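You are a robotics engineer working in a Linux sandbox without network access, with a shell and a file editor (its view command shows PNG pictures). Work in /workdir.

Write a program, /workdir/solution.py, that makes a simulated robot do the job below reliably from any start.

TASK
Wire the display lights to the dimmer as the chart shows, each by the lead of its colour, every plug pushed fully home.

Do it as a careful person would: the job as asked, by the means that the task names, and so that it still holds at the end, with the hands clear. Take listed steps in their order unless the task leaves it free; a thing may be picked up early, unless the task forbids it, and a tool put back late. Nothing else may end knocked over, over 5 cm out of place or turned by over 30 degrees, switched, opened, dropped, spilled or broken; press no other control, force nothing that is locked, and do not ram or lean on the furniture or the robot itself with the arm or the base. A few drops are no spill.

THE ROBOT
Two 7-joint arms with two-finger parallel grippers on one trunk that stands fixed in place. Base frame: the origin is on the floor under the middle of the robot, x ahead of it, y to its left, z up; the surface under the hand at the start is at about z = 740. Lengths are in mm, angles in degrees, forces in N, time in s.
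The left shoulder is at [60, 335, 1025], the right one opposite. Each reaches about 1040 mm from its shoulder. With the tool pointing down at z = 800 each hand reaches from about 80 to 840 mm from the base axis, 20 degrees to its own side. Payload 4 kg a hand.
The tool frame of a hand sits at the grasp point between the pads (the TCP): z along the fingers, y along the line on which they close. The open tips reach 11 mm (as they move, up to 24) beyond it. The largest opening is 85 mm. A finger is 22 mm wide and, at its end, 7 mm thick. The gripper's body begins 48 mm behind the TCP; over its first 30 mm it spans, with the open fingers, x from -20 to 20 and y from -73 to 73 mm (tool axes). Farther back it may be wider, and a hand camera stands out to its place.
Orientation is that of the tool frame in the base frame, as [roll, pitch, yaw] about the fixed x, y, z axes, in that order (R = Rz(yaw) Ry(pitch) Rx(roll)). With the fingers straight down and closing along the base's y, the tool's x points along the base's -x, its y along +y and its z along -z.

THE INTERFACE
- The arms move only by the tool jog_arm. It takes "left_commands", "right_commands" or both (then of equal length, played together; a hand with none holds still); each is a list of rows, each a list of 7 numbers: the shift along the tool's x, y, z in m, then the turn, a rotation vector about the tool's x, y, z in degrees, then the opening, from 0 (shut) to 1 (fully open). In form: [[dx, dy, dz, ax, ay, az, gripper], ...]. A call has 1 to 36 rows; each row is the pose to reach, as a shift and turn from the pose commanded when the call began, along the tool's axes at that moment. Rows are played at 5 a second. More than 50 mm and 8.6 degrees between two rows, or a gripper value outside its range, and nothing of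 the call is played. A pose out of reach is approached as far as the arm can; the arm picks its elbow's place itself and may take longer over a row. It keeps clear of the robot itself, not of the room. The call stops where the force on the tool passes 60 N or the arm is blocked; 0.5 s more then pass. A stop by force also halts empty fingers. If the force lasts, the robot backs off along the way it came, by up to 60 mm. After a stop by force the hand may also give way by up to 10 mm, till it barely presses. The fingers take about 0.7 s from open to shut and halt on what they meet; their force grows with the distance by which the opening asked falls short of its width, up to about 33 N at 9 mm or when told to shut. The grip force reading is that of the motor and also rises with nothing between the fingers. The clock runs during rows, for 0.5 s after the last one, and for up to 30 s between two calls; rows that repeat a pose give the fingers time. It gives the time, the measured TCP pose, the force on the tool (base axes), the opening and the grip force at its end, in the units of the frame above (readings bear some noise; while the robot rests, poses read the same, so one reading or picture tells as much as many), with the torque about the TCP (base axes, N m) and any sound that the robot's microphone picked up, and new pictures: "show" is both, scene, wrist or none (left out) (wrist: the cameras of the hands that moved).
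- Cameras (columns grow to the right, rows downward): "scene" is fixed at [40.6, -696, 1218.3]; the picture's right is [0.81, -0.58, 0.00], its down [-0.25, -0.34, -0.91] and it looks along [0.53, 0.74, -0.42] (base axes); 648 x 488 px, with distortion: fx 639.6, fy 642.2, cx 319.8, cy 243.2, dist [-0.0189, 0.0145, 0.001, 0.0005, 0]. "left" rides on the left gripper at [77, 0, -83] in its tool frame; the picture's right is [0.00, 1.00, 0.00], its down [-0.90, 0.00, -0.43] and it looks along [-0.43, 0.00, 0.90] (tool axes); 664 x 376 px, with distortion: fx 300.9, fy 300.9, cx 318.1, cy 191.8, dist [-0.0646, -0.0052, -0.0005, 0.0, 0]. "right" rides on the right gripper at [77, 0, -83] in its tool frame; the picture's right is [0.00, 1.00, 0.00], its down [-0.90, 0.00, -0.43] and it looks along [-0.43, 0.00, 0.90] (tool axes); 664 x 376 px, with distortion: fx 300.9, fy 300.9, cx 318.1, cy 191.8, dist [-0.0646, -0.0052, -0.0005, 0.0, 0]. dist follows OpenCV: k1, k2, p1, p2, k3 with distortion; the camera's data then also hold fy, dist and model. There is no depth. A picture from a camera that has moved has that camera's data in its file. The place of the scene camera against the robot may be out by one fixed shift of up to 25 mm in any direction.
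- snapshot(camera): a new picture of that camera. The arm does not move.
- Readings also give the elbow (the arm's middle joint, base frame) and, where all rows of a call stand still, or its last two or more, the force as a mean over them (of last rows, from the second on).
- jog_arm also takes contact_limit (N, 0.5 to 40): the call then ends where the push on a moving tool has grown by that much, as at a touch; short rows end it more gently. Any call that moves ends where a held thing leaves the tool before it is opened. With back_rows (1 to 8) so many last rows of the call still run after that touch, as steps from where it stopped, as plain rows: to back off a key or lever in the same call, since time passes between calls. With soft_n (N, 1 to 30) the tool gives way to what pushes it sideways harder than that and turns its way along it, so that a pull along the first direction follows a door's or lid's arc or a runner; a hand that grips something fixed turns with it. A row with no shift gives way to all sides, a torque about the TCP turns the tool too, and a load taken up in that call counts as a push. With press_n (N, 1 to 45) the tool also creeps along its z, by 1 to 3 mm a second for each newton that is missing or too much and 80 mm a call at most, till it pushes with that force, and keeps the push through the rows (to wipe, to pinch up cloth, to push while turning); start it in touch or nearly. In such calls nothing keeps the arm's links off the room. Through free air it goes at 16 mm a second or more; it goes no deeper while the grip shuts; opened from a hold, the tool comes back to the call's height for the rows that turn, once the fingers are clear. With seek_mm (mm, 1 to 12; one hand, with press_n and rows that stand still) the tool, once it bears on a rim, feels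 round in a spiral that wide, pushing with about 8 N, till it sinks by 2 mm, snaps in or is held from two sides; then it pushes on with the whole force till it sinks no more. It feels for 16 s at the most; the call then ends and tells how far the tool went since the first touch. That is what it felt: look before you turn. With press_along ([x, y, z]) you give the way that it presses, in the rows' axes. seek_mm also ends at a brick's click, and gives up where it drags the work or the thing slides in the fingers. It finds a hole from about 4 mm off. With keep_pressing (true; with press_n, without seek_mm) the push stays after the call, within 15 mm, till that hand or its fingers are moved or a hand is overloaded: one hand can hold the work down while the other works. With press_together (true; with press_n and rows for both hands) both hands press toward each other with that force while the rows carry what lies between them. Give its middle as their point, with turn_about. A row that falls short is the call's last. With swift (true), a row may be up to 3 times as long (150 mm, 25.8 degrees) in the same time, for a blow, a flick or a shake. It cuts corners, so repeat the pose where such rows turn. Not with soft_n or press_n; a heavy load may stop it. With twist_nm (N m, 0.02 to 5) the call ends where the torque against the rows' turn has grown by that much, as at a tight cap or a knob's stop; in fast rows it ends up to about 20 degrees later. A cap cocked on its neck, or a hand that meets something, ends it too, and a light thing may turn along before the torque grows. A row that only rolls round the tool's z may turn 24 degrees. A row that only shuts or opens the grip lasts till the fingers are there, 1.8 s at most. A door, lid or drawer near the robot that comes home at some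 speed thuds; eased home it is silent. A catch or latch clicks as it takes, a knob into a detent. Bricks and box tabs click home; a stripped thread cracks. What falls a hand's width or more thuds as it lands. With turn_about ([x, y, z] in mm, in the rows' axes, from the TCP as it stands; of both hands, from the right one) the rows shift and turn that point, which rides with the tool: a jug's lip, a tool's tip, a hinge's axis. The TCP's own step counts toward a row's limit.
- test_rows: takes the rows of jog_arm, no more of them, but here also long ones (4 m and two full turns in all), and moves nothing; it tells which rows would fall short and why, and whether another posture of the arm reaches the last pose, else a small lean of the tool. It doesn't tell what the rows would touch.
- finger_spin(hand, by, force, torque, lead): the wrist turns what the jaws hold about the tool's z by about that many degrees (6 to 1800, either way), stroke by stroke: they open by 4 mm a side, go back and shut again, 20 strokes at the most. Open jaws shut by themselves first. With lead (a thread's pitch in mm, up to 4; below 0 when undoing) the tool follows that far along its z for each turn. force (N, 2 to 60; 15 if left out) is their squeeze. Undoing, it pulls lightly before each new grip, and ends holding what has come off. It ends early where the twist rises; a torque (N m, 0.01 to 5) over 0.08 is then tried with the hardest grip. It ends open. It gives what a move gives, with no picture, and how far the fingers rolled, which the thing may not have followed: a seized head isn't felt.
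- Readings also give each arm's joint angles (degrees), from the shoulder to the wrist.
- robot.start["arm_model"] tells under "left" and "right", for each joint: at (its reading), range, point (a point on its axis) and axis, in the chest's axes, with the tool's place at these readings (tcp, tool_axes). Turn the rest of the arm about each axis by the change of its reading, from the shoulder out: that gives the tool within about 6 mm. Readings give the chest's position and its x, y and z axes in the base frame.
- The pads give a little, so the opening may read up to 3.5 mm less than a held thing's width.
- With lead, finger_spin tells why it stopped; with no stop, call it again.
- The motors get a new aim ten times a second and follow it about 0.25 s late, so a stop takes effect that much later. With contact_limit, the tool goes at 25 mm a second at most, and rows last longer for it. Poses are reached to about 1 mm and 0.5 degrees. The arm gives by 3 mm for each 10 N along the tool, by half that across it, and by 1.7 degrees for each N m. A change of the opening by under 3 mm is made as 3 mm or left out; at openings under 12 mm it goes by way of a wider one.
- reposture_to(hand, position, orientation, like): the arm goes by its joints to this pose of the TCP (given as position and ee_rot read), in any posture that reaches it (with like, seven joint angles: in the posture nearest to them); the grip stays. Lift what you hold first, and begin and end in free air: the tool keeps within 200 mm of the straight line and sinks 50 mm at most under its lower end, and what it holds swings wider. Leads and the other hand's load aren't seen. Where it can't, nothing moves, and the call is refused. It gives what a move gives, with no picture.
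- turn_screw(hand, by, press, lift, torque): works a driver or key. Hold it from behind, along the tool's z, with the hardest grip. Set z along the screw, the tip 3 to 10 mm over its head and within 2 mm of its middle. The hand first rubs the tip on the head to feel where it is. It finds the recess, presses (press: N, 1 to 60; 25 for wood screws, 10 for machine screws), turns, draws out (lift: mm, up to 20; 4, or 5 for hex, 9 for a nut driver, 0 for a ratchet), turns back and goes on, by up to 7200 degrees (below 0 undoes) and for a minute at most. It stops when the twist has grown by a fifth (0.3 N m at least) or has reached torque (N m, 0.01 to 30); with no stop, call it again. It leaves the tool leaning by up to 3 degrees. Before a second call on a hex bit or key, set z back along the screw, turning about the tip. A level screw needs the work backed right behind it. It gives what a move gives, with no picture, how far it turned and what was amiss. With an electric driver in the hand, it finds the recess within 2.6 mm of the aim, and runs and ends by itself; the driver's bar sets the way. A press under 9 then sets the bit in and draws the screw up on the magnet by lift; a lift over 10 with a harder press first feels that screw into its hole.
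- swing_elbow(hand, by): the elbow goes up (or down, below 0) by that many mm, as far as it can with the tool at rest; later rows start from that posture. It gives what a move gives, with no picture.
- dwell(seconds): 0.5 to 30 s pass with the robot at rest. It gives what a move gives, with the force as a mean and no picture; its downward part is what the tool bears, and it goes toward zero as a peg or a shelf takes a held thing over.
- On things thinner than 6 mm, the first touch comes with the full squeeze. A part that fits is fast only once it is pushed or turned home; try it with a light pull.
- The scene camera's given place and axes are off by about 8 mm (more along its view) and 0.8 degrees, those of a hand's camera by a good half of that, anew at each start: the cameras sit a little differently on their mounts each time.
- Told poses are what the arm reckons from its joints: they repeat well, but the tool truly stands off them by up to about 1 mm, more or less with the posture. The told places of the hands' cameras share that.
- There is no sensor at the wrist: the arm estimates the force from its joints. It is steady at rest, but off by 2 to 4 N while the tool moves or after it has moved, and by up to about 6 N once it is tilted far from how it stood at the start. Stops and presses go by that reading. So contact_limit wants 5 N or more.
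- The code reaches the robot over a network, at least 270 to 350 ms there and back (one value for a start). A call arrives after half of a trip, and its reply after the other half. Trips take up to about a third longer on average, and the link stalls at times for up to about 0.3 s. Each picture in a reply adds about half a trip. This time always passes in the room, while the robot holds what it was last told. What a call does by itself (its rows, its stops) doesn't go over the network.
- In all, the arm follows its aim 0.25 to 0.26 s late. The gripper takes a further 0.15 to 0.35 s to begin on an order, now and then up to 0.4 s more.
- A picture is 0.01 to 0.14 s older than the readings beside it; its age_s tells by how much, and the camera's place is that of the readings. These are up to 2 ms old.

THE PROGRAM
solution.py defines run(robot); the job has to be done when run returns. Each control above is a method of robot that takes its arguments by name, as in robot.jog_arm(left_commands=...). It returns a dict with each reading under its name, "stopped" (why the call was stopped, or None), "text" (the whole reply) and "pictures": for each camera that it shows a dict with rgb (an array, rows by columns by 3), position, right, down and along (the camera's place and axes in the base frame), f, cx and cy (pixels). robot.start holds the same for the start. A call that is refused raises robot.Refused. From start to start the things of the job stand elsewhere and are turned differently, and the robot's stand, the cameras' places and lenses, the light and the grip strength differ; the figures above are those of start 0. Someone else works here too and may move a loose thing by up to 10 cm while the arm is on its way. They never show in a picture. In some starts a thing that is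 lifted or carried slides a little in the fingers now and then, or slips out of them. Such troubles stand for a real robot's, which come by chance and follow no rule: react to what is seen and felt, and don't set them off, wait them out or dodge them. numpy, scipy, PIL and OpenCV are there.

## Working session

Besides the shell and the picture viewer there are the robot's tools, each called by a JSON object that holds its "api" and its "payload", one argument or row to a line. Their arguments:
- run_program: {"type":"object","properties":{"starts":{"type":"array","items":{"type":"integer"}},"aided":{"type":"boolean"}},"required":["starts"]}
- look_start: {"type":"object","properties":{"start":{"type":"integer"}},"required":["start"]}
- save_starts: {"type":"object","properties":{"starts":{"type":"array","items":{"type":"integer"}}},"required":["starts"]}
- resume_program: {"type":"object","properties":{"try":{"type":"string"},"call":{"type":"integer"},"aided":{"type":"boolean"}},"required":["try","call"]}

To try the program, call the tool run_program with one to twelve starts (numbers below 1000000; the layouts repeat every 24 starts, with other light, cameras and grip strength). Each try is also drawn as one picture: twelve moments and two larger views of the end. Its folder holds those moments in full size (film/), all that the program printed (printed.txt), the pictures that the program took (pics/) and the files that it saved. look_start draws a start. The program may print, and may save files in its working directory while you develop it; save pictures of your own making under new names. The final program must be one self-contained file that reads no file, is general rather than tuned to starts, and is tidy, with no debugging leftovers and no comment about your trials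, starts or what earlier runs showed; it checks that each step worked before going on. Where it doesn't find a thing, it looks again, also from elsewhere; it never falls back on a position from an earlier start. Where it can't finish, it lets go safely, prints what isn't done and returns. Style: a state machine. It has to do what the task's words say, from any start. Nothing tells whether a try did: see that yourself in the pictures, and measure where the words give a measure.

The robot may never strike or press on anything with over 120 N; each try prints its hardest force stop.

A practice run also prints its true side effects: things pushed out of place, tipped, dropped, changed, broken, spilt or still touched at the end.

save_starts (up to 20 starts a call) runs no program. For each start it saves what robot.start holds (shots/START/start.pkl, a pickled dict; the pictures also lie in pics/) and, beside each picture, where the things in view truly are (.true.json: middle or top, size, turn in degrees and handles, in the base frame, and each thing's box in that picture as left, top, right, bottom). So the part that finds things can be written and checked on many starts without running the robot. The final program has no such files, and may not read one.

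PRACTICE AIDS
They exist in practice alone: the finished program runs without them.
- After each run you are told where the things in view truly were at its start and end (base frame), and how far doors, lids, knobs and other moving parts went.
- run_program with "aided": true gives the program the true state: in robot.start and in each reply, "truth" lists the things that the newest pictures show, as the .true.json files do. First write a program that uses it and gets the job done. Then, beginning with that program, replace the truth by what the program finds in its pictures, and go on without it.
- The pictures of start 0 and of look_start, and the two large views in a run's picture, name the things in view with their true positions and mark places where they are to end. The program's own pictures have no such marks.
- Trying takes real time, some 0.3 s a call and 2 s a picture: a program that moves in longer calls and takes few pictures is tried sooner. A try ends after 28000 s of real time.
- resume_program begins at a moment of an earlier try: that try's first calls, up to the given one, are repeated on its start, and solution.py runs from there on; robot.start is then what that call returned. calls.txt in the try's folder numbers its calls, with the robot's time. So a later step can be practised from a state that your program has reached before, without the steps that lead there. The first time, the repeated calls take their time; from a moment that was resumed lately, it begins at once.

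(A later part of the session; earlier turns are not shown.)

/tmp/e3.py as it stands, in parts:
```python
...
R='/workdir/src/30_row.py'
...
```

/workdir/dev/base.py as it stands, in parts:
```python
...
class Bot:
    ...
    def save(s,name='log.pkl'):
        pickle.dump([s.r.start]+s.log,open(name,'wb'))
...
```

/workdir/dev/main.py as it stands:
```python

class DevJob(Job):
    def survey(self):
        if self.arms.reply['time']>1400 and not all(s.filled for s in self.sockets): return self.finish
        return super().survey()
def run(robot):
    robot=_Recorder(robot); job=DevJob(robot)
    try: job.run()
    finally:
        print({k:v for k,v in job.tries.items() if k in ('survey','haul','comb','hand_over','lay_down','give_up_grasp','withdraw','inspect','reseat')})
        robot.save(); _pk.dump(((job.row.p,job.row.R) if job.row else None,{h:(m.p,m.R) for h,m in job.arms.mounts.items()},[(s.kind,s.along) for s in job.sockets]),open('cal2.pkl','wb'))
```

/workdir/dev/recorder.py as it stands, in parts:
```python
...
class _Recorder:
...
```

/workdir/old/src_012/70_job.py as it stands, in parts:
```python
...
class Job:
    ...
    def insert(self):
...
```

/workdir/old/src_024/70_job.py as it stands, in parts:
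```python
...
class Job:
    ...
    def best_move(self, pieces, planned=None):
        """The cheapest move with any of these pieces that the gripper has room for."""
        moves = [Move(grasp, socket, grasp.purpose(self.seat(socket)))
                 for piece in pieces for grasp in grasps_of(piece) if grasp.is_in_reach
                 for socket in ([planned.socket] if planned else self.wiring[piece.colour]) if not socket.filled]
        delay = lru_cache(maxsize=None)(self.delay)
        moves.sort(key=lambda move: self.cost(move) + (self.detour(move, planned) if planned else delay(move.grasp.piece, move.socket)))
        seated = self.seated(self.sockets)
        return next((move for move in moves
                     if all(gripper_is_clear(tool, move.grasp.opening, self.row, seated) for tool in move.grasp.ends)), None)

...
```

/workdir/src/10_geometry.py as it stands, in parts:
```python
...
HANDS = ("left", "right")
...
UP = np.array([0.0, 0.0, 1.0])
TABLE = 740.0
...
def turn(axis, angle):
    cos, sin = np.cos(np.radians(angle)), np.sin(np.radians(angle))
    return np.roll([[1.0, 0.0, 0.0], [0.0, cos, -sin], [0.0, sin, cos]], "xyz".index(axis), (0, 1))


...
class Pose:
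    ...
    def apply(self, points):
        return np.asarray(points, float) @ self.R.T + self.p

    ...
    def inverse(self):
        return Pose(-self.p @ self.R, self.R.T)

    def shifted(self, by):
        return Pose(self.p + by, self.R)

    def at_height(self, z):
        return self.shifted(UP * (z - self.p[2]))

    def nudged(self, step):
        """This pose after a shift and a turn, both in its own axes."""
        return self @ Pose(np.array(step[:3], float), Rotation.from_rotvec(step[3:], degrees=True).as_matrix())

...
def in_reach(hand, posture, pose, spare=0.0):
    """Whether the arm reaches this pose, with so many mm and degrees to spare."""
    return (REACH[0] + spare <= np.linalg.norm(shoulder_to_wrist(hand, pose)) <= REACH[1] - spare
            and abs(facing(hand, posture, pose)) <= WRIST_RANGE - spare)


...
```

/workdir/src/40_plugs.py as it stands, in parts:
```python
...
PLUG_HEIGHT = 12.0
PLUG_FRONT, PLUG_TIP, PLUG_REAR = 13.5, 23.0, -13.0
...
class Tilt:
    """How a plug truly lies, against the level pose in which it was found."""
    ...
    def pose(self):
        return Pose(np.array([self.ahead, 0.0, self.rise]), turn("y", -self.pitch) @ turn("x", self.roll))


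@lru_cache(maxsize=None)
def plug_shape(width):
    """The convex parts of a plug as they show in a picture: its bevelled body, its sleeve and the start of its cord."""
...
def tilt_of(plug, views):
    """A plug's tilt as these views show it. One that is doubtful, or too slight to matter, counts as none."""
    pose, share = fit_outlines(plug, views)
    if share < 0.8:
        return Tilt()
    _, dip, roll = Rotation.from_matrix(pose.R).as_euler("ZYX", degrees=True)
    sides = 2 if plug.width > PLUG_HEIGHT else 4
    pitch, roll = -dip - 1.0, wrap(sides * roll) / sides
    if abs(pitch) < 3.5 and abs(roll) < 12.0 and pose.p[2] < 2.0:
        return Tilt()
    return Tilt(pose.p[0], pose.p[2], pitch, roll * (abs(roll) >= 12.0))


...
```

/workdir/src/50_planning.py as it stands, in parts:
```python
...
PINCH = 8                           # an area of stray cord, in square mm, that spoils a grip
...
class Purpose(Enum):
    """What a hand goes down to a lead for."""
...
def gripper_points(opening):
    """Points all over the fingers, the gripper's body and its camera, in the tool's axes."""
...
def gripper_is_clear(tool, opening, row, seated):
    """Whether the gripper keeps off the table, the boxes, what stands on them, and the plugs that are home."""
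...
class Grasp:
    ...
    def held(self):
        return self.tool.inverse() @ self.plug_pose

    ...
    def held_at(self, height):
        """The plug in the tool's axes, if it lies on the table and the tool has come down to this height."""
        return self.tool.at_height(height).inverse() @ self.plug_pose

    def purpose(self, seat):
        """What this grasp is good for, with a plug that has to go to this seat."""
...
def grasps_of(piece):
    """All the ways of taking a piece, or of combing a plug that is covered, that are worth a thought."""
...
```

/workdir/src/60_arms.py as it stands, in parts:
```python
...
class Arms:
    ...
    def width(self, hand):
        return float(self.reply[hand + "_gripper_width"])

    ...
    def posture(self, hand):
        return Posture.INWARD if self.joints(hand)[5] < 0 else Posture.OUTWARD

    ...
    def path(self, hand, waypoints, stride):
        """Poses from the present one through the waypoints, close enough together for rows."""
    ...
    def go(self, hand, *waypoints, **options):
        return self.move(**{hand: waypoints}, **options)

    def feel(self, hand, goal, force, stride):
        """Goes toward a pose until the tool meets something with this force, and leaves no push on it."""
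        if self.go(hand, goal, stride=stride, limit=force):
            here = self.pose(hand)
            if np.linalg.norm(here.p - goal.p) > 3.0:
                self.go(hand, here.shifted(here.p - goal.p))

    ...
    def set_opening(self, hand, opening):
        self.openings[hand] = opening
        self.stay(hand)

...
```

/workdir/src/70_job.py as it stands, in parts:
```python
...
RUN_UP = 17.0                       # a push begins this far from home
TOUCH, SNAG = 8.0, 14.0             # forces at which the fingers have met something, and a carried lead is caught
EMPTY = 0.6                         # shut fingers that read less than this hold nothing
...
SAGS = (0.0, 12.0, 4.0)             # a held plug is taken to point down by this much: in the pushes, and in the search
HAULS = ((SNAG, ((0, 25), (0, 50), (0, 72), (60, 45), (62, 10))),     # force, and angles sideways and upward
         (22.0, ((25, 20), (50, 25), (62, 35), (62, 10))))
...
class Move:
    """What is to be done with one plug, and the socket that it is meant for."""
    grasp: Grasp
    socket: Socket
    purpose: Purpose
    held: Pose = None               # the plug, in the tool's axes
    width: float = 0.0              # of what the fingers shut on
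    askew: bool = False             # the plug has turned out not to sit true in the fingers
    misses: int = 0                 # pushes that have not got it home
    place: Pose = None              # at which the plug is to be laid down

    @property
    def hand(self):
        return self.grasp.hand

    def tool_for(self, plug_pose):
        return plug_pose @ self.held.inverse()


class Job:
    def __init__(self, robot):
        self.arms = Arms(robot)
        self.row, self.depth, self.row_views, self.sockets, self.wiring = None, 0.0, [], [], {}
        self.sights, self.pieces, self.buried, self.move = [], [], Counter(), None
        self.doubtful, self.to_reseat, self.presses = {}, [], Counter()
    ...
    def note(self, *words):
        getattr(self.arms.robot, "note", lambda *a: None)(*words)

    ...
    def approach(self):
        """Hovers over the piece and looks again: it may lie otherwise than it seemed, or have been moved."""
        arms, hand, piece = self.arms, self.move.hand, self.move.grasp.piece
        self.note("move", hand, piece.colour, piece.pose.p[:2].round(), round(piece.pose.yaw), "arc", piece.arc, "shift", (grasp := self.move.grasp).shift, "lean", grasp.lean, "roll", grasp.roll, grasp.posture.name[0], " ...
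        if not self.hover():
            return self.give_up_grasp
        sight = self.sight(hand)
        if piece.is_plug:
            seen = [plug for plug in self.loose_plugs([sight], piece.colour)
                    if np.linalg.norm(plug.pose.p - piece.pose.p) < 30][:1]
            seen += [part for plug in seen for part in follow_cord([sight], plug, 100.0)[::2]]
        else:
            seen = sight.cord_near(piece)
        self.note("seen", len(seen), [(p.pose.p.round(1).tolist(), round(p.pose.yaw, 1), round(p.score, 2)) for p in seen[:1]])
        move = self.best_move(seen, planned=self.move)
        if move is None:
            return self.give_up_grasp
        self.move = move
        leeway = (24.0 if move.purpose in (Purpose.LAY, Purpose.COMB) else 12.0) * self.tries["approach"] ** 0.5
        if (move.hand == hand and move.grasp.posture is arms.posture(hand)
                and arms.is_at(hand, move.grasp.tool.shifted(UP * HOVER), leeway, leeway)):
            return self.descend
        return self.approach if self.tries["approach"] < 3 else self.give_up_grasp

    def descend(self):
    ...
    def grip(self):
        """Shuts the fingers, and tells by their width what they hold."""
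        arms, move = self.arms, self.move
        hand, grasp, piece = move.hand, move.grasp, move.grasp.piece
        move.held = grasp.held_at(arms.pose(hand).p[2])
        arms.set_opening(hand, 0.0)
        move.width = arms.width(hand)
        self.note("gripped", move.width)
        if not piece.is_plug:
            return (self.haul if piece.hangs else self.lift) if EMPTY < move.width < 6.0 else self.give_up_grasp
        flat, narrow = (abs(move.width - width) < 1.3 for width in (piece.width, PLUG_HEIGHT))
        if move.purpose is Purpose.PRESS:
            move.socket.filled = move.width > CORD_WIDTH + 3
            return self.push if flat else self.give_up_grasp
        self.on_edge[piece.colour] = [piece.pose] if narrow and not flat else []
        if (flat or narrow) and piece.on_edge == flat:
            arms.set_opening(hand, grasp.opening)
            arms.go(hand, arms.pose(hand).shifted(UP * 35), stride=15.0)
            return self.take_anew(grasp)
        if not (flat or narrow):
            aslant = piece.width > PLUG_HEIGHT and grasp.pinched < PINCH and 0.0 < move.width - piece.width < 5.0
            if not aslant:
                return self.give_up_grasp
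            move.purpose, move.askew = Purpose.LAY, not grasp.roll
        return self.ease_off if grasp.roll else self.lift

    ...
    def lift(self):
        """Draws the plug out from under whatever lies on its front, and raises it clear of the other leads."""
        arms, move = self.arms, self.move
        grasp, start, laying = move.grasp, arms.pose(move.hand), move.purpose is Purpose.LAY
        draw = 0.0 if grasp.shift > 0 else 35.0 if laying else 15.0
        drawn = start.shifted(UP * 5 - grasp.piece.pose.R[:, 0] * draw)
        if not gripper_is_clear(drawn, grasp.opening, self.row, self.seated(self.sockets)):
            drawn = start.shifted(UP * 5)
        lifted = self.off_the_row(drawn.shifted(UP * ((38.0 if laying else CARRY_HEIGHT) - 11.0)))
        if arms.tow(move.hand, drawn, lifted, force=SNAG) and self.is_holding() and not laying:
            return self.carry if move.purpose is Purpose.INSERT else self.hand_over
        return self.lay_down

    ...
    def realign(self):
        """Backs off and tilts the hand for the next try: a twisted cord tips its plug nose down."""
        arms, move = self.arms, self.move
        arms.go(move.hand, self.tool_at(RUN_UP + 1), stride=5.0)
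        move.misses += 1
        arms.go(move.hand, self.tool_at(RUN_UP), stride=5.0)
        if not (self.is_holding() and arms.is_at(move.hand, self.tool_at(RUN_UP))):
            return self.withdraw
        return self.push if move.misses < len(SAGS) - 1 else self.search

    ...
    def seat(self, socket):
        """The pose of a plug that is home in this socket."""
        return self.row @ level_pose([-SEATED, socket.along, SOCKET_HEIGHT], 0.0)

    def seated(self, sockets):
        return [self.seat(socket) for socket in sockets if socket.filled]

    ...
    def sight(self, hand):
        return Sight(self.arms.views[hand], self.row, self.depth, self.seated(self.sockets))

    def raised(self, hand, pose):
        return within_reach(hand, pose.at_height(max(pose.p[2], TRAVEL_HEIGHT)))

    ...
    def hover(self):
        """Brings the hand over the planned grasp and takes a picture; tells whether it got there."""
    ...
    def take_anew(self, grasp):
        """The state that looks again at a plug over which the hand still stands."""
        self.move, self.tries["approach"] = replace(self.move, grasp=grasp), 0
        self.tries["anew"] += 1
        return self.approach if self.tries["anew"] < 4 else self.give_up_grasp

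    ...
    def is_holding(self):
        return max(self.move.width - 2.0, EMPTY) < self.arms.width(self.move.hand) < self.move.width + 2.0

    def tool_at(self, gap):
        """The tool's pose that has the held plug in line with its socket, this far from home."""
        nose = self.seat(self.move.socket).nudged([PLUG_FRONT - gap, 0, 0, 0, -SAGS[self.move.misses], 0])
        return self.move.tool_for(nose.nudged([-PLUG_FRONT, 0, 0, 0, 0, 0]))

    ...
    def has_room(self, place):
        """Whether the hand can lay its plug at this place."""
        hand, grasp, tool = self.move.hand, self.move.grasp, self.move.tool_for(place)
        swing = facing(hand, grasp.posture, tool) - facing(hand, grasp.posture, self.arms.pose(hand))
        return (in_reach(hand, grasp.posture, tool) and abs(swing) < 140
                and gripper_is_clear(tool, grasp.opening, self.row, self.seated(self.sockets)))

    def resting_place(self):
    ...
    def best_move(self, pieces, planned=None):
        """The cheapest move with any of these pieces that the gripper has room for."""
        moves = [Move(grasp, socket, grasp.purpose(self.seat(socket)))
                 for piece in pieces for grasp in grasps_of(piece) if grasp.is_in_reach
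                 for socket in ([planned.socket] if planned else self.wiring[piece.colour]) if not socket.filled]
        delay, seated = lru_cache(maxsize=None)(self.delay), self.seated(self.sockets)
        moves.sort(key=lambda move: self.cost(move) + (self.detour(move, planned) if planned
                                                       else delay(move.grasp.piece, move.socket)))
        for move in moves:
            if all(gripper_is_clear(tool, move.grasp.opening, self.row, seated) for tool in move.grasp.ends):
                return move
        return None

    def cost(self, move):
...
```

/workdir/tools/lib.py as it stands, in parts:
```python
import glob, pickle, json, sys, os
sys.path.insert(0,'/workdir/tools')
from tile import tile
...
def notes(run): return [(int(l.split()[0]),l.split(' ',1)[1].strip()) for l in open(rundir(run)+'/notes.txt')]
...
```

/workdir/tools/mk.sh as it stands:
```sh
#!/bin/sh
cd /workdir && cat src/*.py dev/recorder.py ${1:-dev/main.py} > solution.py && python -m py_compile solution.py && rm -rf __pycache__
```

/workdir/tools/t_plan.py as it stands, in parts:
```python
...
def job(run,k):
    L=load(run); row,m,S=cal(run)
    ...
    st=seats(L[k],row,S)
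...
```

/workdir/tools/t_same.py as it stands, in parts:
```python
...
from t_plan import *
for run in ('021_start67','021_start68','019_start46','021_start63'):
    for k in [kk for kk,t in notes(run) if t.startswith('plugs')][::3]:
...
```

```bash
cd /workdir && python - <<'EOF'
p='src/70_job.py'; s=open(p).read()
def rep(a,b):
    global s
    assert s.count(a)==1,(s.count(a),a)
    s=s.replace(a,b)
rep('''    width: float = 0.0              # of what the fingers shut on
''','''    width: float = 0.0              # of what the fingers shut on
    tilt: Tilt = Tilt()             # with which the plug lay, and so sits in the fingers
''')
rep('''        return plug_pose @ self.held.inverse()

''','''        return plug_pose @ self.held.inverse()

    def levelling(self, plug_pose):
        """The same, with the tool turned to make up for the plug's tilt. A round tip goes in at any roll."""
        tilt = self.tilt if self.grasp.piece.width > PLUG_HEIGHT else replace(self.tilt, roll=0.0)
        return self.tool_for(plug_pose @ tilt.pose.inverse())

''')
rep('''            return self.descend
        return self.approach if self.tries["approach"] < 3 else self.give_up_grasp
''','''            return self.gauge if move.purpose is Purpose.INSERT else self.descend
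        return self.approach if self.tries["approach"] < 3 else self.give_up_grasp

    def gauge(self):
        """Looks at the plug from both sides as well, since its stiff cord can tip it up or roll it over."""
        arms, move, hand, grasp = self.arms, self.move, self.move.hand, self.move.grasp
        here, views = arms.pose(hand), [grasp.piece.sight.view]
        for side in (1, -1):
            places = [here.nudged([0, side * aside, 0, 0, 0, 0]) for aside in (110, 80, 50)]
            places = [place for place in places if self.can_stand(grasp, place)]
            if places and arms.go(hand, places[0], look=True):
                views.append(arms.views[hand])
        arms.go(hand, here)
        tilt = tilt_of(grasp.piece, views)
        grasps = [replace(grasp, lean=lean) for lean in (grasp.lean, 10.0, 20.0, 0.0)]
        moves = [replace(move, grasp=each, held=each.held, tilt=tilt.at_most(*limits))
                 for limits in LEVELLING for each in grasps]
        self.move = next(filter(self.can_seat, moves), replace(move, purpose=Purpose.LAY, askew=True))
        self.note("gauged", len(views), grasp.piece.colour, grasp.piece.pose.p.round(2).tolist(), round(grasp.piece.pose.yaw, 2), tilt, self.move.tilt, self.move.grasp.lean, self.move.purpose.name)
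        return self.descend
''')
rep('''        if not (flat or narrow):
            aslant = piece.width > PLUG_HEIGHT and grasp.pinched < PINCH and 0.0 < move.width - piece.width < 5.0
            if not aslant:
                return self.give_up_grasp
''','''        if not self.is_aslant():
            move.tilt = replace(move.tilt, roll=0.0)
        if not (flat or narrow or move.tilt.roll):
            if not (self.is_aslant() and piece.width > PLUG_HEIGHT and grasp.pinched < PINCH):
                return self.give_up_grasp
''')
rep('''        """Backs off and tilts the hand for the next try: a twisted cord tips its plug nose down."""
        arms, move = self.arms, self.move
        arms.go(move.hand, self.tool_at(RUN_UP + 1), stride=5.0)
        move.misses += 1
''','''        """Backs off and turns the hand for the next try: the plug has settled flat in it, or else sags nose down."""
        arms, move = self.arms, self.move
        arms.go(move.hand, self.tool_at(RUN_UP + 1), stride=5.0)
        if move.tilt.roll and not self.is_aslant():
            move.tilt = replace(move.tilt, roll=0.0)
        else:
            move.misses += 1
''')
rep('''        return max(self.move.width - 2.0, EMPTY) < self.arms.width(self.move.hand) < self.move.width + 2.0
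''','''        least = min(self.move.width, self.move.grasp.piece.width) - 2.0
        return max(least, EMPTY) < self.arms.width(self.move.hand) < self.move.width + 2.0

    def is_aslant(self):
        """Whether the fingers hold the plug by two edges rather than by two sides."""
        return 0.5 < self.arms.width(self.move.hand) - self.move.grasp.piece.width < 5.0
''')
rep('''        return self.move.tool_for(nose.nudged([-PLUG_FRONT''','''        return self.move.levelling(nose.nudged([-PLUG_FRONT''')
rep('''        return (in_reach(hand, grasp.posture, tool) and abs(swing) < 140
                and gripper_is_clear(tool, grasp.opening, self.row, self.seated(self.sockets)))
''','''        return abs(swing) < 140 and self.can_stand(grasp, tool)

    def can_seat(self, move):
        """Whether the hand has the reach and the room to take a plug, and to hold it level before its socket."""
        grasp, home = move.grasp, move.levelling(self.seat(move.socket))
        return (grasp.is_in_reach and in_reach(move.hand, grasp.posture, home) and self.is_clear(grasp, grasp.tool)
                and self.is_clear(grasp, home.shifted(-self.row.R[:, 0] * 28.0)))
''')
rep('''    def raised(self, hand, pose):''','''    def is_clear(self, grasp, tool):
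        return gripper_is_clear(tool, grasp.opening, self.row, self.seated(self.sockets))

    def can_stand(self, grasp, tool):
        """Whether the hand that makes this grasp has the reach and the room for this pose."""
        return in_reach(grasp.hand, grasp.posture, tool) and self.is_clear(grasp, tool)

    def raised(self, hand, pose):''')
rep('''        if not gripper_is_clear(drawn, grasp.opening, self.row, self.seated(self.sockets)):''','''        if not self.is_clear(grasp, drawn):''')
rep('''        delay, seated = lru_cache(maxsize=None)(self.delay), self.seated(self.sockets)
''','''        delay = lru_cache(maxsize=None)(self.delay)
''')
rep('''        for move in moves:
            if all(gripper_is_clear(tool, move.grasp.opening, self.row, seated) for tool in move.grasp.ends):
                return move
        return None
''','''        return next((move for move in moves if all(self.is_clear(move.grasp, tool) for tool in move.grasp.ends)), None)
''')
rep('''HAULS = (''','''LEVELLING = ((21.0, 45.0), (21.0, 20.0))       # the pitch and roll that a hand makes up for: at best, and with less room
HAULS = (''')
open(p,'w').write(s)
p='src/40_plugs.py'; s=open(p).read()
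rep('''turn("y", -self.pitch) @ turn("x", self.roll))
''','''turn("y", -self.pitch) @ turn("x", self.roll))

    def at_most(self, pitch, roll):
        return replace(self, pitch=min(self.pitch, pitch), roll=np.clip(self.roll, -roll, roll))
''')
open(p,'w').write(s)
EOF
cat tools/t_plan.py | head -40; cat tools/brief.py | head -40; cat dev/recorder.py
```

```text
# plans on logged surveys and walks the states with a stub robot: t_plan.py RUN:idx,idx (survey numbers)
from lib import *
from t_cord import seats, draw, COL
import time
C=['blue','black','red','blue','yellow','black','red','yellow']
class Refused(Exception): pass
class Stub:
    Refused=Refused
    def __init__(s,r): s.start=dict(r); s.r=dict(r); s.r['pictures']={}; s.rows=0; s.grip=12
    def reposture_to(s,hand,position,orientation,like):
        s.r[hand+'_joint angles']=like; s.r['stopped']=None; return dict(s.r)
    def jog_arm(s,**kw):
        for h in HANDS:
            rows=kw.get(h+'_commands')
            if rows:
                s.rows+=len(rows); q=rows[-1]; p=toolpose(s.r,h).nudged(np.r_[np.array(q[:3])*1000,q[3:6]])
                s.r[h+'_position']=p.p.tolist(); s.r[h+'_ee_rot']=Rotation.from_matrix(p.R).as_euler('xyz',degrees=True).tolist(); s.r[h+'_gripper_width']=max(q[6]*85,s.grip)
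        s.r['stopped']=None; s.r['heard']='snap'; return dict(s.r)
def job(run,k):
    L=load(run); row,m,S=cal(run)
    j=Job(Stub(L[k])); j.row=row; j.sockets=S; j.arms.mounts.update(m)
    j.wiring={c:tuple(sorted([s for s,cc in zip(S,C) if cc==c],key=lambda s:abs(s.along-j.middle))) for c in set(C)}
    st=seats(L[k],row,S)
    for s in S: s.filled=any(np.linalg.norm(p.p-j.seat(s).p)<3 for _,p in st)
    j.depth=287; j.sights=[Sight(view(L[k],h,m),row,j.depth,j.seated(S)) for h in HANDS]; j.find_leads(); return j
if __name__=='__main__':
  ims=[]
  for arg in sys.argv[1:]:
    run,ks=arg.split(':'); sv=[k for k,t in notes(run) if t.startswith('plugs')]
    for k in [sv[i] for i in eval(ks+',')]:
        t=time.time(); j=job(run,k); t1=time.time()
        mv=j.best_move(j.pieces); g=mv.grasp; t2=time.time()
        j.move=mv; j.arms.robot.grip=g.piece.width; j.hover(); st=j.descend; seq=[]
        while st.__name__ not in('survey','approach','inspect'): seq.append(st.__name__); st=st()
        print(run,k,'%.1f %.1f'%(t1-t,t2-t1),dict(j.buried),g.hand,g.piece.colour,g.piece.pose.p[:2].round(),round(g.piece.pose.yaw),'arc',g.piece.arc,'sh',g.shift,g.stroke,'lean',g.lean,g.roll,g.about,g.posture.name[0],'!'*int(g.piece.urgent),'pin',g.pinched,g.trodden,mv.purpose.name,round(mv.socket.along-j.middle),'cost %.2f'%j.cost(mv),seq[1:4])
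        v=g.piece.sight.view; im=bgr(v)
        for tool,col in zip(g.ends[::-1],((255,255,255),(0,255,0))):
          for part in finger_parts(g.opening)[::4]:
            q=v.project(tool.apply(part[1::2])); cv2.polylines(im,[cv2.convexHull(np.round(q).astype(np.int32))],True,col,1)
        ims.append(im[:300,80:580])
import sys,re,glob
ALL='-a' in sys.argv
for run in [a for a in sys.argv[1:] if a!='-a']:
    out=[];cur=''
    for l in open(f'/workdir/runs/{run}/notes.txt'):
        k,t=l.rstrip().split(' ',1); w=t.split()
        if w[0]=='STATE' and w[1]=='reseat': cur+='%s RESEAT'%k
        if w[0]=='move':
            x=re.search(r' roll (\S+) (\w)',t); t=t.replace(x.group(0),'') if x else t; ex=(' R'*bool(float(x.group(1)))+' O'*(x.group(2)=='O')) if x else ''
            m=re.match(r'move (\w)\w+ (\w{3})\w* \[\s*(\S+?)\.\s+(\S+?)\.\s*\] (\S+) arc (\S+) shift (\S+) lean (\S+) about (\S+) pin (\d+) trod (\d+) for (\w)\w+ (\S+)',t).groups()
            cur+=' | ' if cur else '%s '%k
            cur+='%s %s %s,%s,%s'%m[:5]+(' arc%d'%float(m[5]) if float(m[5]) else ' s%d'%float(m[6]))+(' L%d'%float(m[7]) if float(m[7]) else '')+(' A' if float(m[8]) else '')+ex+' '+m[11]+m[12]
        elif w[0]=='seen' and w[1]=='0': cur+=' UNSEEN'
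        elif w[0]=='grip':
            d=dict(zip(w[1::2],w[2::2])); cur+=' >'+('arc%d'%float(d['arc']) if float(d['arc']) else 's%d'%float(d['shift']))+' p%s t%s %s h%s'%(d['pin'],d['trod'],d['for'][0],d['short'])
        elif w[0]=='gripped': cur+=' w'+w[1]
        elif w[0] in('pushed','sought'): cur+=' %s gap%s%s'%(w[0][0].upper(),w[w.index('gap')+1],' SNAP' if 'snap' in t else ' off'+t[t.index('off [')+4:t.index(']')+1].replace('  ',' '))
        elif w[0]=='give': cur+=' GIVEUP'
        elif w[0]=='lost': cur+=' LOST'
        elif w[0]=='lay': cur+=' lay'+('(snag)' if 'stopped' in t else '')
        elif w[0]=='place': cur+=t[5:].replace(' 746.','').replace('  ',' ').replace('.','')
        elif w[0]=='inspect':
            if w[2]=='False' and w[3]=='None': continue
            if w[3]=='None' or abs(float(w[3])+0.8)>1.2: cur+=' INSP %s %s %s'%tuple(w[1:])
        elif w[0] in('haul','tangled','taken'): cur+=' '+t.upper()
        elif w[0]=='STATE' and w[1] in('survey','finish') and cur:
            if ALL or not re.search(r'^[^|]* I\S+ >s-[49] p\d+ t\d+ I h\S+ w\S+ P gap\S+ SNAP$',cur): out.append(cur)
            cur=''
    print('==',run); print('\n'.join(out))


# ---- development only: records every call and reply ----
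import pickle as _pk, time as _tm
class _Recorder:
    def __init__(s, robot):
        s._r = robot; s.Refused = robot.Refused; s.log = []; s.notes=[]; s.n=0
        s.start = robot.start; s._keep('start', {}, robot.start)
    def _keep(s, name, kw, reply):
        r = dict(reply); pics = {}
        for c, p in (r.get('pictures') or {}).items():
            p = dict(p); p['png'] = cv2.imencode('.png', np.asarray(p.pop('rgb')), [cv2.IMWRITE_PNG_COMPRESSION,1])[1]; pics[c] = p
        r['pictures'] = pics; r['_call'] = (name, kw); r['_n']=s.n; s.log.append(r)
    def __getattr__(s, name):
        def call(**kw):
            s.n+=1
            try: reply = getattr(s._r, name)(**kw)
            except s.Refused as e:
                s.notes.append((len(s.log)-1,'REFUSED %s %s'%(name,e))); raise
            s._keep(name, kw, reply); return reply
        return call
    def note(s,*a): s.notes.append((len(s.log)-1,' '.join(str(v) for v in a)))
    def save(s):
        _pk.dump(s.log, open('log.pkl', 'wb'))
        open('notes.txt','w').write(''.join('%d %s\n'%n for n in s.notes))
```

```bash
cd /workdir && cat > dev/t_kink.py <<'EOF'


class DevJob(Job):
    def survey(self):
        if self.arms.reply['time']>640 or sum(s.filled for s in self.sockets)>=4: return self.finish
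        return super().survey()
    def grip(self):
        arms,move=self.arms,self.move; hand,grasp=move.hand,move.grasp
        if not hasattr(self,'rng'): self.rng=np.random.default_rng(int(abs(self.row.p[0])*1000))
        if move.purpose is not Purpose.INSERT or self.tries['kink',grasp.piece.colour] or grasp.lean: return super().grip()
        self.tries['kink',grasp.piece.colour]+=1
        move.held=grasp.held_at(arms.pose(hand).p[2])
        arms.set_opening(hand,0.0); move.width=arms.width(hand)
        here=arms.pose(hand); plug=here@move.held; up=plug.shifted(UP*30)
        a=self.rng.uniform(36,50); r=self.rng.choice([0,30,-30,45,-45])
        for r in (r,-r,0):
            t=move.tool_for(up.nudged([0,0,0,0,-a,0]).nudged([0,0,0,r,0,0]))
            low=t.shifted(UP*(TABLE+1.5-t.apply(gripper_points(move.width))[:,2].min()))
            t=t.at_height(max(t.p[2],low.p[2]+10))
            if gripper_is_clear(low,20.0,self.row,self.seated(self.sockets)) and in_reach(hand,arms.posture(hand),low):
                arms.go(hand,move.tool_for(up),t,stride=10.0); arms.feel(hand,low,TOUCH,stride=5.0); arms.go(hand,t,move.tool_for(up),stride=10.0); self.note('KINK',round(a),r,round((low@move.held).p[2]-TABLE)); break
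        arms.go(hand,here.shifted(UP*3),stride=10.0,limit=TOUCH+4)
        arms.set_opening(hand,40.0)
        arms.go(hand,arms.pose(hand).nudged([0,0,-35,0,0,0]),here.shifted(UP*70),stride=15.0)
        self.tries['anew']=0
        return self.take_anew(grasp)
def run(robot):
    robot=_Recorder(robot); job=DevJob(robot)
    try: job.run()
    finally:
        robot.save(); _pk.dump(((job.row.p,job.row.R) if job.row else None,{h:(m.p,m.R) for h,m in job.arms.mounts.items()},[(s.kind,s.along) for s in job.sockets]),open('cal2.pkl','wb'))
EOF
python - <<'EOF'
p='/workdir/tools/brief.py'; s=open(p).read()
s=s.replace("        elif w[0]=='gripped'","""        elif w[0]=='gauged':
            T=re.findall(r'Tilt\\((.*?)\\)(?= Tilt| \\S+ [A-Z]+$)',t); v=[float(x) for x in re.findall(r'=(?:np.float64\\()?(-?[\\d.e-]+)',T[0])]
            if any(v): cur+=' TILT(z%.1f p%.0f r%.0f L%s %s)'%(*v[1:],w[-2],w[-1][0])
        elif w[0]=='KINK': cur+=' '+t
        elif w[0]=='gripped'""")
open(p,'w').write(s)
EOF
tools/mk.sh dev/t_kink.py && python - <<'EOF'
import sys; sys.path.insert(0,'/workdir/tools')
from t_plan import *
# level INSERT moves must all pass can_seat; walk gauge with a stub
n=bad=0
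for run in ('021_start48','021_start67','019_start37'):
    sv=[k for k,t in notes(run) if t.startswith('plugs')]
    for k in sv[:9:2]:
        j=job(run,k)
        for piece in j.pieces:
            if not piece.is_plug: continue
            for g in grasps_of(piece):
                for s in j.wiring[piece.colour]:
                    if not s.filled and g.is_in_reach and g.purpose(j.seat(s)) is Purpose.INSERT and j.is_clear(g,g.tool):
                        n+=1; bad+=not j.can_seat(Move(g,s,Purpose.INSERT,g.held))
print(n,bad)
mv=j.best_move(j.pieces); j.move=mv; j.arms.views={h:s.view for h,s in zip(HANDS,j.sights)}; j.hover(); print(j.gauge().__name__, j.move.tilt, j.move.purpose)
for p,r in ((0,0),(4,0),(10,0),(12,0),(20,0),(25,0),(-15,0),(-25,0),(0,20),(0,35),(0,45),(0,-45),(15,35),(-15,-35)):
    t=Tilt(0,1,p,r).at_most(21,45); pc=replace(mv.grasp.piece,width=16.0)
    print(p,r,[int(j.can_seat(replace(mv,grasp=g,held=g.held,tilt=t))) for g in [replace(mv.grasp,piece=pc,lean=l) for l in (0.,10.,20.)]],end='; ')
EOF
```

```text
1504 0
descend Tilt(ahead=np.float64(-8.14790117293623), rise=np.float64(-24.63488152756804), pitch=np.float64(-12.471104502588148), roll=np.float64(-0.0)) Purpose.INSERT
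0 0 [1, 1, 1]; 4 0 [0, 1, 1]; 10 0 [0, 1, 1]; 12 0 [0, 0, 1]; 20 0 [0, 0, 1]; 25 0 [0, 0, 1]; -15 0 [1, 1, 1]; -25 0 [1, 1, 1]; 0 20 [1, 1, 1]; 0 35 [1, 1, 1]; 0 45 [1, 1, 1]; 0 -45 [1, 1, 1]; 15 35 [0, 0, 1]; -15 -35 [1, 1, 1]; 
```

```bash
cd /workdir && python - <<'EOF'
p='src/40_plugs.py'; s=open(p).read()
a='''    if share < 0.8:
'''
b='''    if share < 0.8 or not (np.abs(pose.p - [0.0, 0.0, 4.0]) < 6.0).all():
'''
assert a in s; s=s.replace(a,b); open(p,'w').write(s)
EOF
tools/mk.sh dev/t_kink.py
```

```text
(no output)
```

{"api": "run_program", "payload": {
  "starts": [135,136,137,144,145,149],
  "aided": true
}}

```text
start 135: the program ran to its end; ended at 534 s after 179 calls; force stops 0; side effects: none; picture: runs/028_start135/film.png
truly, at the start (base frame, mm): red lead middle [522.0, 351.0, 743.0]; red plug middle [499.0, 208.0, 746.0], turned -179.0 degrees; red plug middle [551.0, 210.0, 746.0], turned -179.0 degrees; blue lead middle [489.0, -66.0, 744.0]; blue plug middle [414.0, 55.0, 746.0], turned 22.0 degrees; blue plug middle [462.0, 74.0, 746.0], turned 22.0 degrees; yellow lead middle [587.0, 211.0, 773.0]; yellow plug middle [520.0, 97.0, 746.0], turned 161.0 degrees; yellow plug middle [569.0, 79.0, 746.0], turned 161.0 degrees; black lead middle [498.0, -193.0, 743.0]; black plug middle [456.0, -54.0, 746.0], turned 6.0 degrees; black plug middle [508.0, -49.0, 746.0], turned 6.0 degrees
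truly, at the end (base frame, mm): red lead middle [442.0, 107.0, 748.0]; red plug middle [527.0, 188.0, 746.0], turned -32.0 degrees; red plug middle [596.0, 110.0, 770.0], turned -90.0 degrees; blue lead middle [461.0, -55.0, 751.0]; blue plug middle [386.0, 36.0, 746.0], turned -7.0 degrees; blue plug middle [596.0, 70.0, 770.0], turned -90.0 degrees; yellow lead middle [511.0, -145.0, 770.0]; yellow plug middle [595.0, -269.0, 771.0], turned 87.0 degrees; yellow plug middle [595.0, 29.0, 770.0], turned -86.0 degrees; black lead middle [388.0, -267.0, 743.0]; black plug middle [440.0, -132.0, 746.0], turned -27.0 degrees; black plug middle [468.0, -150.0, 746.0], turned -22.0 degrees
Not done: the red lead is not plugged into its light.
Not done: the blue lead is not plugged into its light.
Not done: the black lead is not plugged into the dimmer.
Not done: the black lead is not plugged into its light.

start 136: the program ran to its end; ended at 417 s after 145 calls; force stops 0; side effects: none; picture: runs/028_start136/film.png
truly, at the start (base frame, mm): red lead middle [462.0, 161.0, 743.0]; red plug middle [422.0, 16.0, 746.0], turned 173.0 degrees; red plug middle [472.0, 23.0, 746.0], turned 177.0 degrees; blue lead middle [563.0, -247.0, 743.0]; blue plug middle [480.0, -129.0, 746.0], turned 24.0 degrees; blue plug middle [528.0, -107.0, 746.0], turned 24.0 degrees; yellow lead middle [530.0, 132.0, 743.0]; yellow plug middle [535.0, -12.0, 746.0], turned -169.0 degrees; yellow plug middle [586.0, -2.0, 746.0], turned -168.0 degrees; black lead middle [421.0, -399.0, 743.0]; black plug middle [444.0, -256.0, 746.0], turned -20.0 degrees; black plug middle [493.0, -273.0, 746.0], turned -20.0 degrees
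truly, at the end (base frame, mm): red lead middle [516.0, 86.0, 748.0]; red plug middle [420.0, 14.0, 746.0], turned -175.0 degrees; red plug middle [646.0, -40.0, 770.0], turned -90.0 degrees; blue lead middle [558.0, -201.0, 747.0]; blue plug middle [463.0, -112.0, 746.0], turned 9.0 degrees; blue plug middle [646.0, -80.0, 770.0], turned -90.0 degrees; yellow lead middle [519.0, -16.0, 747.0]; yellow plug middle [413.0, -130.0, 746.0], turned 161.0 degrees; yellow plug middle [646.0, -120.0, 769.0], turned -91.0 degrees; black lead middle [510.0, -276.0, 748.0]; black plug middle [397.0, -184.0, 746.0], turned 7.0 degrees; black plug middle [646.0, -160.0, 770.0], turned -90.0 degrees
Not done: the red lead is not plugged into its light.
Not done: the blue lead is not plugged into its light.
Not done: the yellow lead is not plugged into its light.
Not done: the black lead is not plugged into its light.

start 137: the program ran to its end; ended at 376 s after 132 calls; force stops 0; side effects: none; picture: runs/028_start137/film.png
truly, at the start (base frame, mm): red lead middle [452.0, 90.0, 743.0]; red plug middle [440.0, -55.0, 746.0], turned -174.0 degrees; red plug middle [492.0, -49.0, 746.0], turned -174.0 degrees; blue lead middle [550.0, -200.0, 743.0]; blue plug middle [539.0, -56.0, 746.0], turned -6.0 degrees; blue plug middle [591.0, -61.0, 746.0], turned -6.0 degrees; yellow lead middle [605.0, 238.0, 743.0]; yellow plug middle [569.0, 97.0, 746.0], turned 176.0 degrees; yellow plug middle [621.0, 94.0, 746.0], turned 176.0 degrees; black lead middle [405.0, -349.0, 742.0]; black plug middle [450.0, -211.0, 746.0], turned -28.0 degrees; black plug middle [496.0, -236.0, 746.0], turned -28.0 degrees
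truly, at the end (base frame, mm): red lead middle [468.0, 46.0, 747.0]; red plug middle [448.0, -99.0, 746.0], turned -156.0 degrees; red plug middle [646.0, 10.0, 770.0], turned -90.0 degrees; blue lead middle [541.0, -134.0, 746.0]; blue plug middle [509.0, -9.0, 746.0], turned -10.0 degrees; blue plug middle [646.0, -31.0, 770.0], turned -89.0 degrees; yellow lead middle [526.0, 59.0, 750.0]; yellow plug middle [646.0, -70.0, 770.0], turned -91.0 degrees; yellow plug middle [638.0, 96.0, 746.0], turned -124.0 degrees; black lead middle [501.0, -211.0, 748.0]; black plug middle [415.0, -100.0, 746.0], turned -6.0 degrees; black plug middle [646.0, -110.0, 770.0], turned -90.0 degrees
Not done: the red lead is not plugged into its light.
Not done: the blue lead is not plugged into its light.
Not done: the yellow lead is not plugged into its light.
Not done: the black lead is not plugged into its light.

start 144: the program ran to its end; ended at 375 s after 132 calls; force stops 0; side effects: none; picture: runs/028_start144/film.png
truly, at the start (base frame, mm): red lead middle [337.0, 130.0, 743.0]; red plug middle [349.0, -14.0, 746.0], turned -165.0 degrees; red plug middle [399.0, 0.0, 746.0], turned -165.0 degrees; blue lead middle [486.0, -126.0, 743.0]; blue plug middle [441.0, 6.0, 746.0], turned 18.0 degrees; blue plug middle [491.0, 21.0, 746.0], turned 18.0 degrees; yellow lead middle [456.0, 229.0, 743.0]; yellow plug middle [441.0, 85.0, 746.0], turned -176.0 degrees; yellow plug middle [493.0, 89.0, 746.0], turned -176.0 degrees; black lead middle [342.0, -224.0, 743.0]; black plug middle [305.0, -84.0, 746.0], turned 4.0 degrees; black plug middle [357.0, -80.0, 746.0], turned 4.0 degrees; wiring chart middle [826.0, 101.0, 873.0], turned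 -82.0 degrees
truly, at the end (base frame, mm): red lead middle [382.0, 125.0, 748.0]; red plug middle [349.0, -15.0, 746.0], turned -162.0 degrees; red plug middle [546.0, 60.0, 770.0], turned -90.0 degrees; blue lead middle [422.0, -73.0, 746.0]; blue plug middle [445.0, 38.0, 746.0], turned -30.0 degrees; blue plug middle [546.0, 20.0, 770.0], turned -90.0 degrees; yellow lead middle [440.0, 115.0, 748.0]; yellow plug middle [430.0, 70.0, 746.0], turned -120.0 degrees; yellow plug middle [546.0, -20.0, 770.0], turned -91.0 degrees; black lead middle [407.0, -176.0, 750.0]; black plug middle [304.0, -83.0, 746.0], turned -3.0 degrees; black plug middle [546.0, -60.0, 770.0], turned -90.0 degrees
Not done: the red lead is not plugged into its light.
Not done: the blue lead is not plugged into its light.
Not done: the yellow lead is not plugged into its light.
Not done: the black lead is not plugged into its light.

start 145: the program ran to its end; ended at 377 s after 128 calls; force stops 0; side effects: none; picture: runs/028_start145/film.png
truly, at the start (base frame, mm): red lead middle [438.0, 207.0, 743.0]; red plug middle [456.0, 63.0, 746.0], turned -163.0 degrees; red plug middle [506.0, 79.0, 746.0], turned -163.0 degrees; blue lead middle [546.0, -288.0, 743.0]; blue plug middle [549.0, -142.0, 746.0], turned -14.0 degrees; blue plug middle [599.0, -155.0, 746.0], turned -14.0 degrees; yellow lead middle [528.0, 190.0, 743.0]; yellow plug middle [572.0, 52.0, 746.0], turned -152.0 degrees; yellow plug middle [618.0, 76.0, 746.0], turned -152.0 degrees; black lead middle [458.0, -371.0, 743.0]; black plug middle [455.0, -224.0, 746.0], turned -8.0 degrees; black plug middle [504.0, -237.0, 746.0], turned -17.0 degrees
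truly, at the end (base frame, mm): red lead middle [489.0, 154.0, 746.0]; red plug middle [455.0, 58.0, 746.0], turned -140.0 degrees; red plug middle [646.0, 60.0, 770.0], turned -90.0 degrees; blue lead middle [580.0, -123.0, 749.0]; blue plug middle [470.0, -93.0, 746.0], turned 17.0 degrees; blue plug middle [646.0, 20.0, 770.0], turned -90.0 degrees; yellow lead middle [510.0, 31.0, 750.0]; yellow plug middle [619.0, 139.0, 748.0], turned -49.0 degrees; yellow plug middle [646.0, -20.0, 770.0], turned -90.0 degrees; black lead middle [527.0, -193.0, 748.0]; black plug middle [376.0, -145.0, 746.0], turned 31.0 degrees; black plug middle [646.0, -60.0, 770.0], turned -90.0 degrees
Not done: the red lead is not plugged into its light.
Not done: the blue lead is not plugged into its light.
Not done: the yellow lead is not plugged into its light.
Not done: the black lead is not plugged into its light.

start 149: the program ran to its end; ended at 378 s after 135 calls; force stops 0; side effects: none; picture: runs/028_start149/film.png
truly, at the start (base frame, mm): red lead middle [378.0, 291.0, 743.0]; red plug middle [365.0, 146.0, 746.0], turned -175.0 degrees; red plug middle [417.0, 151.0, 746.0], turned -175.0 degrees; blue lead middle [491.0, -174.0, 743.0]; blue plug middle [464.0, -31.0, 746.0], turned 1.0 degrees; blue plug middle [516.0, -33.0, 746.0], turned 1.0 degrees; yellow lead middle [523.0, 201.0, 743.0]; yellow plug middle [443.0, 81.0, 746.0], turned 157.0 degrees; yellow plug middle [491.0, 60.0, 746.0], turned 157.0 degrees; black lead middle [532.0, -259.0, 743.0]; black plug middle [501.0, -117.0, 746.0], turned 0.0 degrees; black plug middle [553.0, -117.0, 746.0], turned 2.0 degrees
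truly, at the end (base frame, mm): red lead middle [453.0, 228.0, 747.0]; red plug middle [364.0, 145.0, 746.0], turned -162.0 degrees; red plug middle [596.0, 110.0, 770.0], turned -90.0 degrees; blue lead middle [487.0, -37.0, 746.0]; blue plug middle [452.0, 82.0, 746.0], turned -20.0 degrees; blue plug middle [596.0, 69.0, 770.0], turned -90.0 degrees; yellow lead middle [500.0, 136.0, 747.0]; yellow plug middle [417.0, 19.0, 746.0], turned 170.0 degrees; yellow plug middle [596.0, 30.0, 770.0], turned -90.0 degrees; black lead middle [430.0, -30.0, 750.0]; black plug middle [509.0, -72.0, 746.0], turned -145.0 degrees; black plug middle [596.0, -10.0, 770.0], turned -90.0 degrees
Not done: the red lead is not plugged into its light.
Not done: the blue lead is not plugged into its light.
Not done: the yellow lead is not plugged into its light.
Not done: the black lead is not plugged into its light.
```

```bash
cd /workdir && python tools/brief.py -a 028_start{135,136,137,144,145,149} | cut -c1-330
```

```text
== 028_start135
23 l yel 569,81,-111 s-4 R L-20 >s-4 p0 t0 L h-0.5 w17.1 lay [548 43] -100
37 l yel 547,41,-102 s-4 I-20 >s-4 p0 t0 I h0.1 KINK 46 45 54 | l yel 547,42,-101 s-4 I-20 TILT(z1.3 p7 r0 L10.0 I) >s-4 p0 t0 I h-0.7 w16.1 P gap-0.0 SNAP
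64 r yel 513,93,-97 s-4 I-320 TILT(z2.2 p0 r90 L0.0 I) >s-4 p0 t0 I h-0.7 w12.1 | r yel 514,93,-97 s-4 I-320 | l yel 515,92,-102 s16 L-15 H-320 >s16 p0 t0 H h2.4 w16.4 | l yel 515,95,-102 s16 L-15 H-320 | r yel 516,91,-93 s-4 I-320 >s-4 p0 t0 I h-0.9 w16.1 P gap1.0 SNAP
101 l bla 510,-50,99 s-37 C-60 >s-37 p0 t0 C h-0.1 | l bla 510,-49,97 s-4 C-60 | l bla 519,-121,96 arc72 L-60 >arc72 p0 t0 L h-0.1 w3.1 lay [ 430 -210 ] 70 TANGLED [3.6, -0.8, -3.7]
123 l red 551,210,-90 s-4 I60 >s-4 p0 t0 I h0.3 KINK 47 30 44 | l red 551,212,-89 s-4 I60 >s-4 p0 t0 I h0.4 w12.1 P gap0.5 SNAP
150 l blu 476,-36,90 s-4 I20 >s-4 p0 t0 I h-0.1 KINK 44 -30 39 | l blu 477,-35,89 s-4 I20 >s-4 p0 t0 I h-0.1 w16.1 P gap0.5 SNAP
== 028_start136
23 r yel 588,-1,-83 s-4 I-20 >s-4 p0 t0 I h-0.7 KINK 47 45 57 | r yel 587,-3,-78 s-4 I-20 >s-4 p0 t0 I h0.6 w16.0 P gap-1.6 SNAP
50 r blu 530,-107,116 s-4 I20 >s-4 p0 t0 I h0.1 KINK 43 -45 49 | r blu 528,-109,115 s-4 I20 >s-4 p0 t0 I h0.2 w16.0 P gap1.1 SNAP
79 r bla 493,-275,74 s-4 I-60 >s-4 p0 t0 I h0.3 KINK 41 30 30 | r bla 492,-275,70 s-4 I-60 >s-4 p0 t0 I h0.1 w12.1 P gap1.0 SNAP
108 l red 474,21,-104 s-4 I60 >s-4 p0 t0 I h0.1 KINK 45 0 22 | l red 474,23,-106 s-4 I60 TILT(z3.4 p9 r-23 L10.0 I) >s-4 p5 t16 I h-0.7 w12.5 P gap9.2 off[-9.2 -0.1 1. ] P gap7.2 off[-7.2 1.  0.3] S gap-5.3 SNAP
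== 028_start137
23 l blu 592,-60,85 s-4 I20 >s-4 p0 t0 I h-0.5 | l blu 591,-63,84 s-4 I20 >s-4 p0 t0 I h-0.2 w16.0 P gap1.2 SNAP
47 r bla 498,-238,61 s-4 I-60 >s-4 p0 t0 I h-0.4 KINK 39 30 29 | r bla 496,-236,61 s-4 I-60 >s-4 p0 t0 I h0.4 w12.0 P gap0.2 SNAP
76 l yel 571,95,-96 s-4 I-20 >s-4 p0 t0 I h0.5 KINK 49 45 60 | l yel 571,98,-94 s-4 I-20 >s-4 p0 t0 I h0.1 w16.0 P gap1.7 SNAP
103 l red 488,-83,-97 s-4 I60 >s-9 p0 t107 I h-0.2 KINK 48 45 60 | l red 488,-81,-97 s-9 I60 >s-9 p1 t107 I h1.0 w12.0 P gap-0.6 SNAP
== 028_start144
23 r blu 491,22,109 s-4 I20 >s-4 p0 t0 I h0.5 | r blu 492,22,108 s-4 I20 >s-4 p0 t0 I h0.4 w16.1 P gap-0.5 SNAP
47 l yel 493,90,-86 s-4 I-20 >s-4 p0 t0 I h-0.2 KINK 48 0 31 | l yel 492,91,-85 s-4 I-20 >s-4 p0 t0 I h-0.0 w16.1 P gap1.2 SNAP
74 l bla 357,-78,93 s-4 I-60 >s-4 p0 t108 I h-0.4 KINK 40 0 12 | l bla 357,-81,95 s-4 I-60 TILT(z1.7 p12 r-0 L20.0 I) >s-4 p0 t110 I h-0.1 w12.0 P gap-0.8 SNAP
103 l red 400,2,-74 s-4 I60 >s-4 p0 t12 I h0.0 KINK 47 -45 54 | l red 399,1,-75 s-4 I60 >s-4 p0 t19 I h-0.6 w12.0 P gap-0.6 SNAP
== 028_start145
23 l yel 617,74,-66 s-4 L20 I-20 >s-4 p0 t0 I h0.1 w16.0 P gap-0.8 SNAP
38 r blu 600,-156,76 s-4 I20 >s-4 p0 t0 I h-0.0 KINK 39 -45 43 | r blu 599,-155,76 s-4 I20 >s-4 p0 t0 I h-0.1 w16.0 P gap-0.6 SNAP
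65 r bla 504,-238,74 s-4 I-60 >s-4 p0 t0 I h0.6 KINK 41 45 44 | r bla 503,-238,74 s-4 I-60 >s-4 p0 t0 I h-0.2 w12.0 P gap-0.3 SNAP
94 l red 505,77,-73 s-4 I60 >s-4 p1 t55 I h-0.1 KINK 40 45 42 | l red 505,79,-67 s-4 I60 >s16 p0 t0 C h-0.2 | l red 507,81,-70 s-4 C60 >s-4 p0 t0 I h-0.2 w12.0 P gap-1.3 SNAP
== 028_start149
23 l blu 517,-34,90 s-4 I20 >s-4 p0 t0 I h-0.1 | l blu 515,-35,90 s-4 I20 >s-4 p0 t0 I h-0.5 w16.1 P gap0.0 SNAP
47 l bla 553,-118,95 s-4 I-60 >s-4 p0 t0 I h-0.4 | l bla 553,-119,92 s-4 I-60 >s-4 p0 t0 I h-0.4 w12.0 P gap1.0 SNAP
71 l yel 492,61,-114 s-4 I-20 >s-4 p0 t0 I h0.1 KINK 48 0 32 | l yel 491,60,-113 s-4 I-20 >s-4 p0 t0 I h0.2 w16.1 P gap0.7 SNAP
100 l red 419,152,-84 s-4 I60 | l red 417,151,-83 s-44 C60 >s-44 p0 t0 C h0.1 | l red 417,152,-83 s-4 C60 >s-4 p0 t0 I h-0.3 KINK 46 -30 42 | l red 417,151,-85 s-4 I60 >s-4 p0 t0 I h-0.4 w12.0 P gap-0.5 SNAP
```

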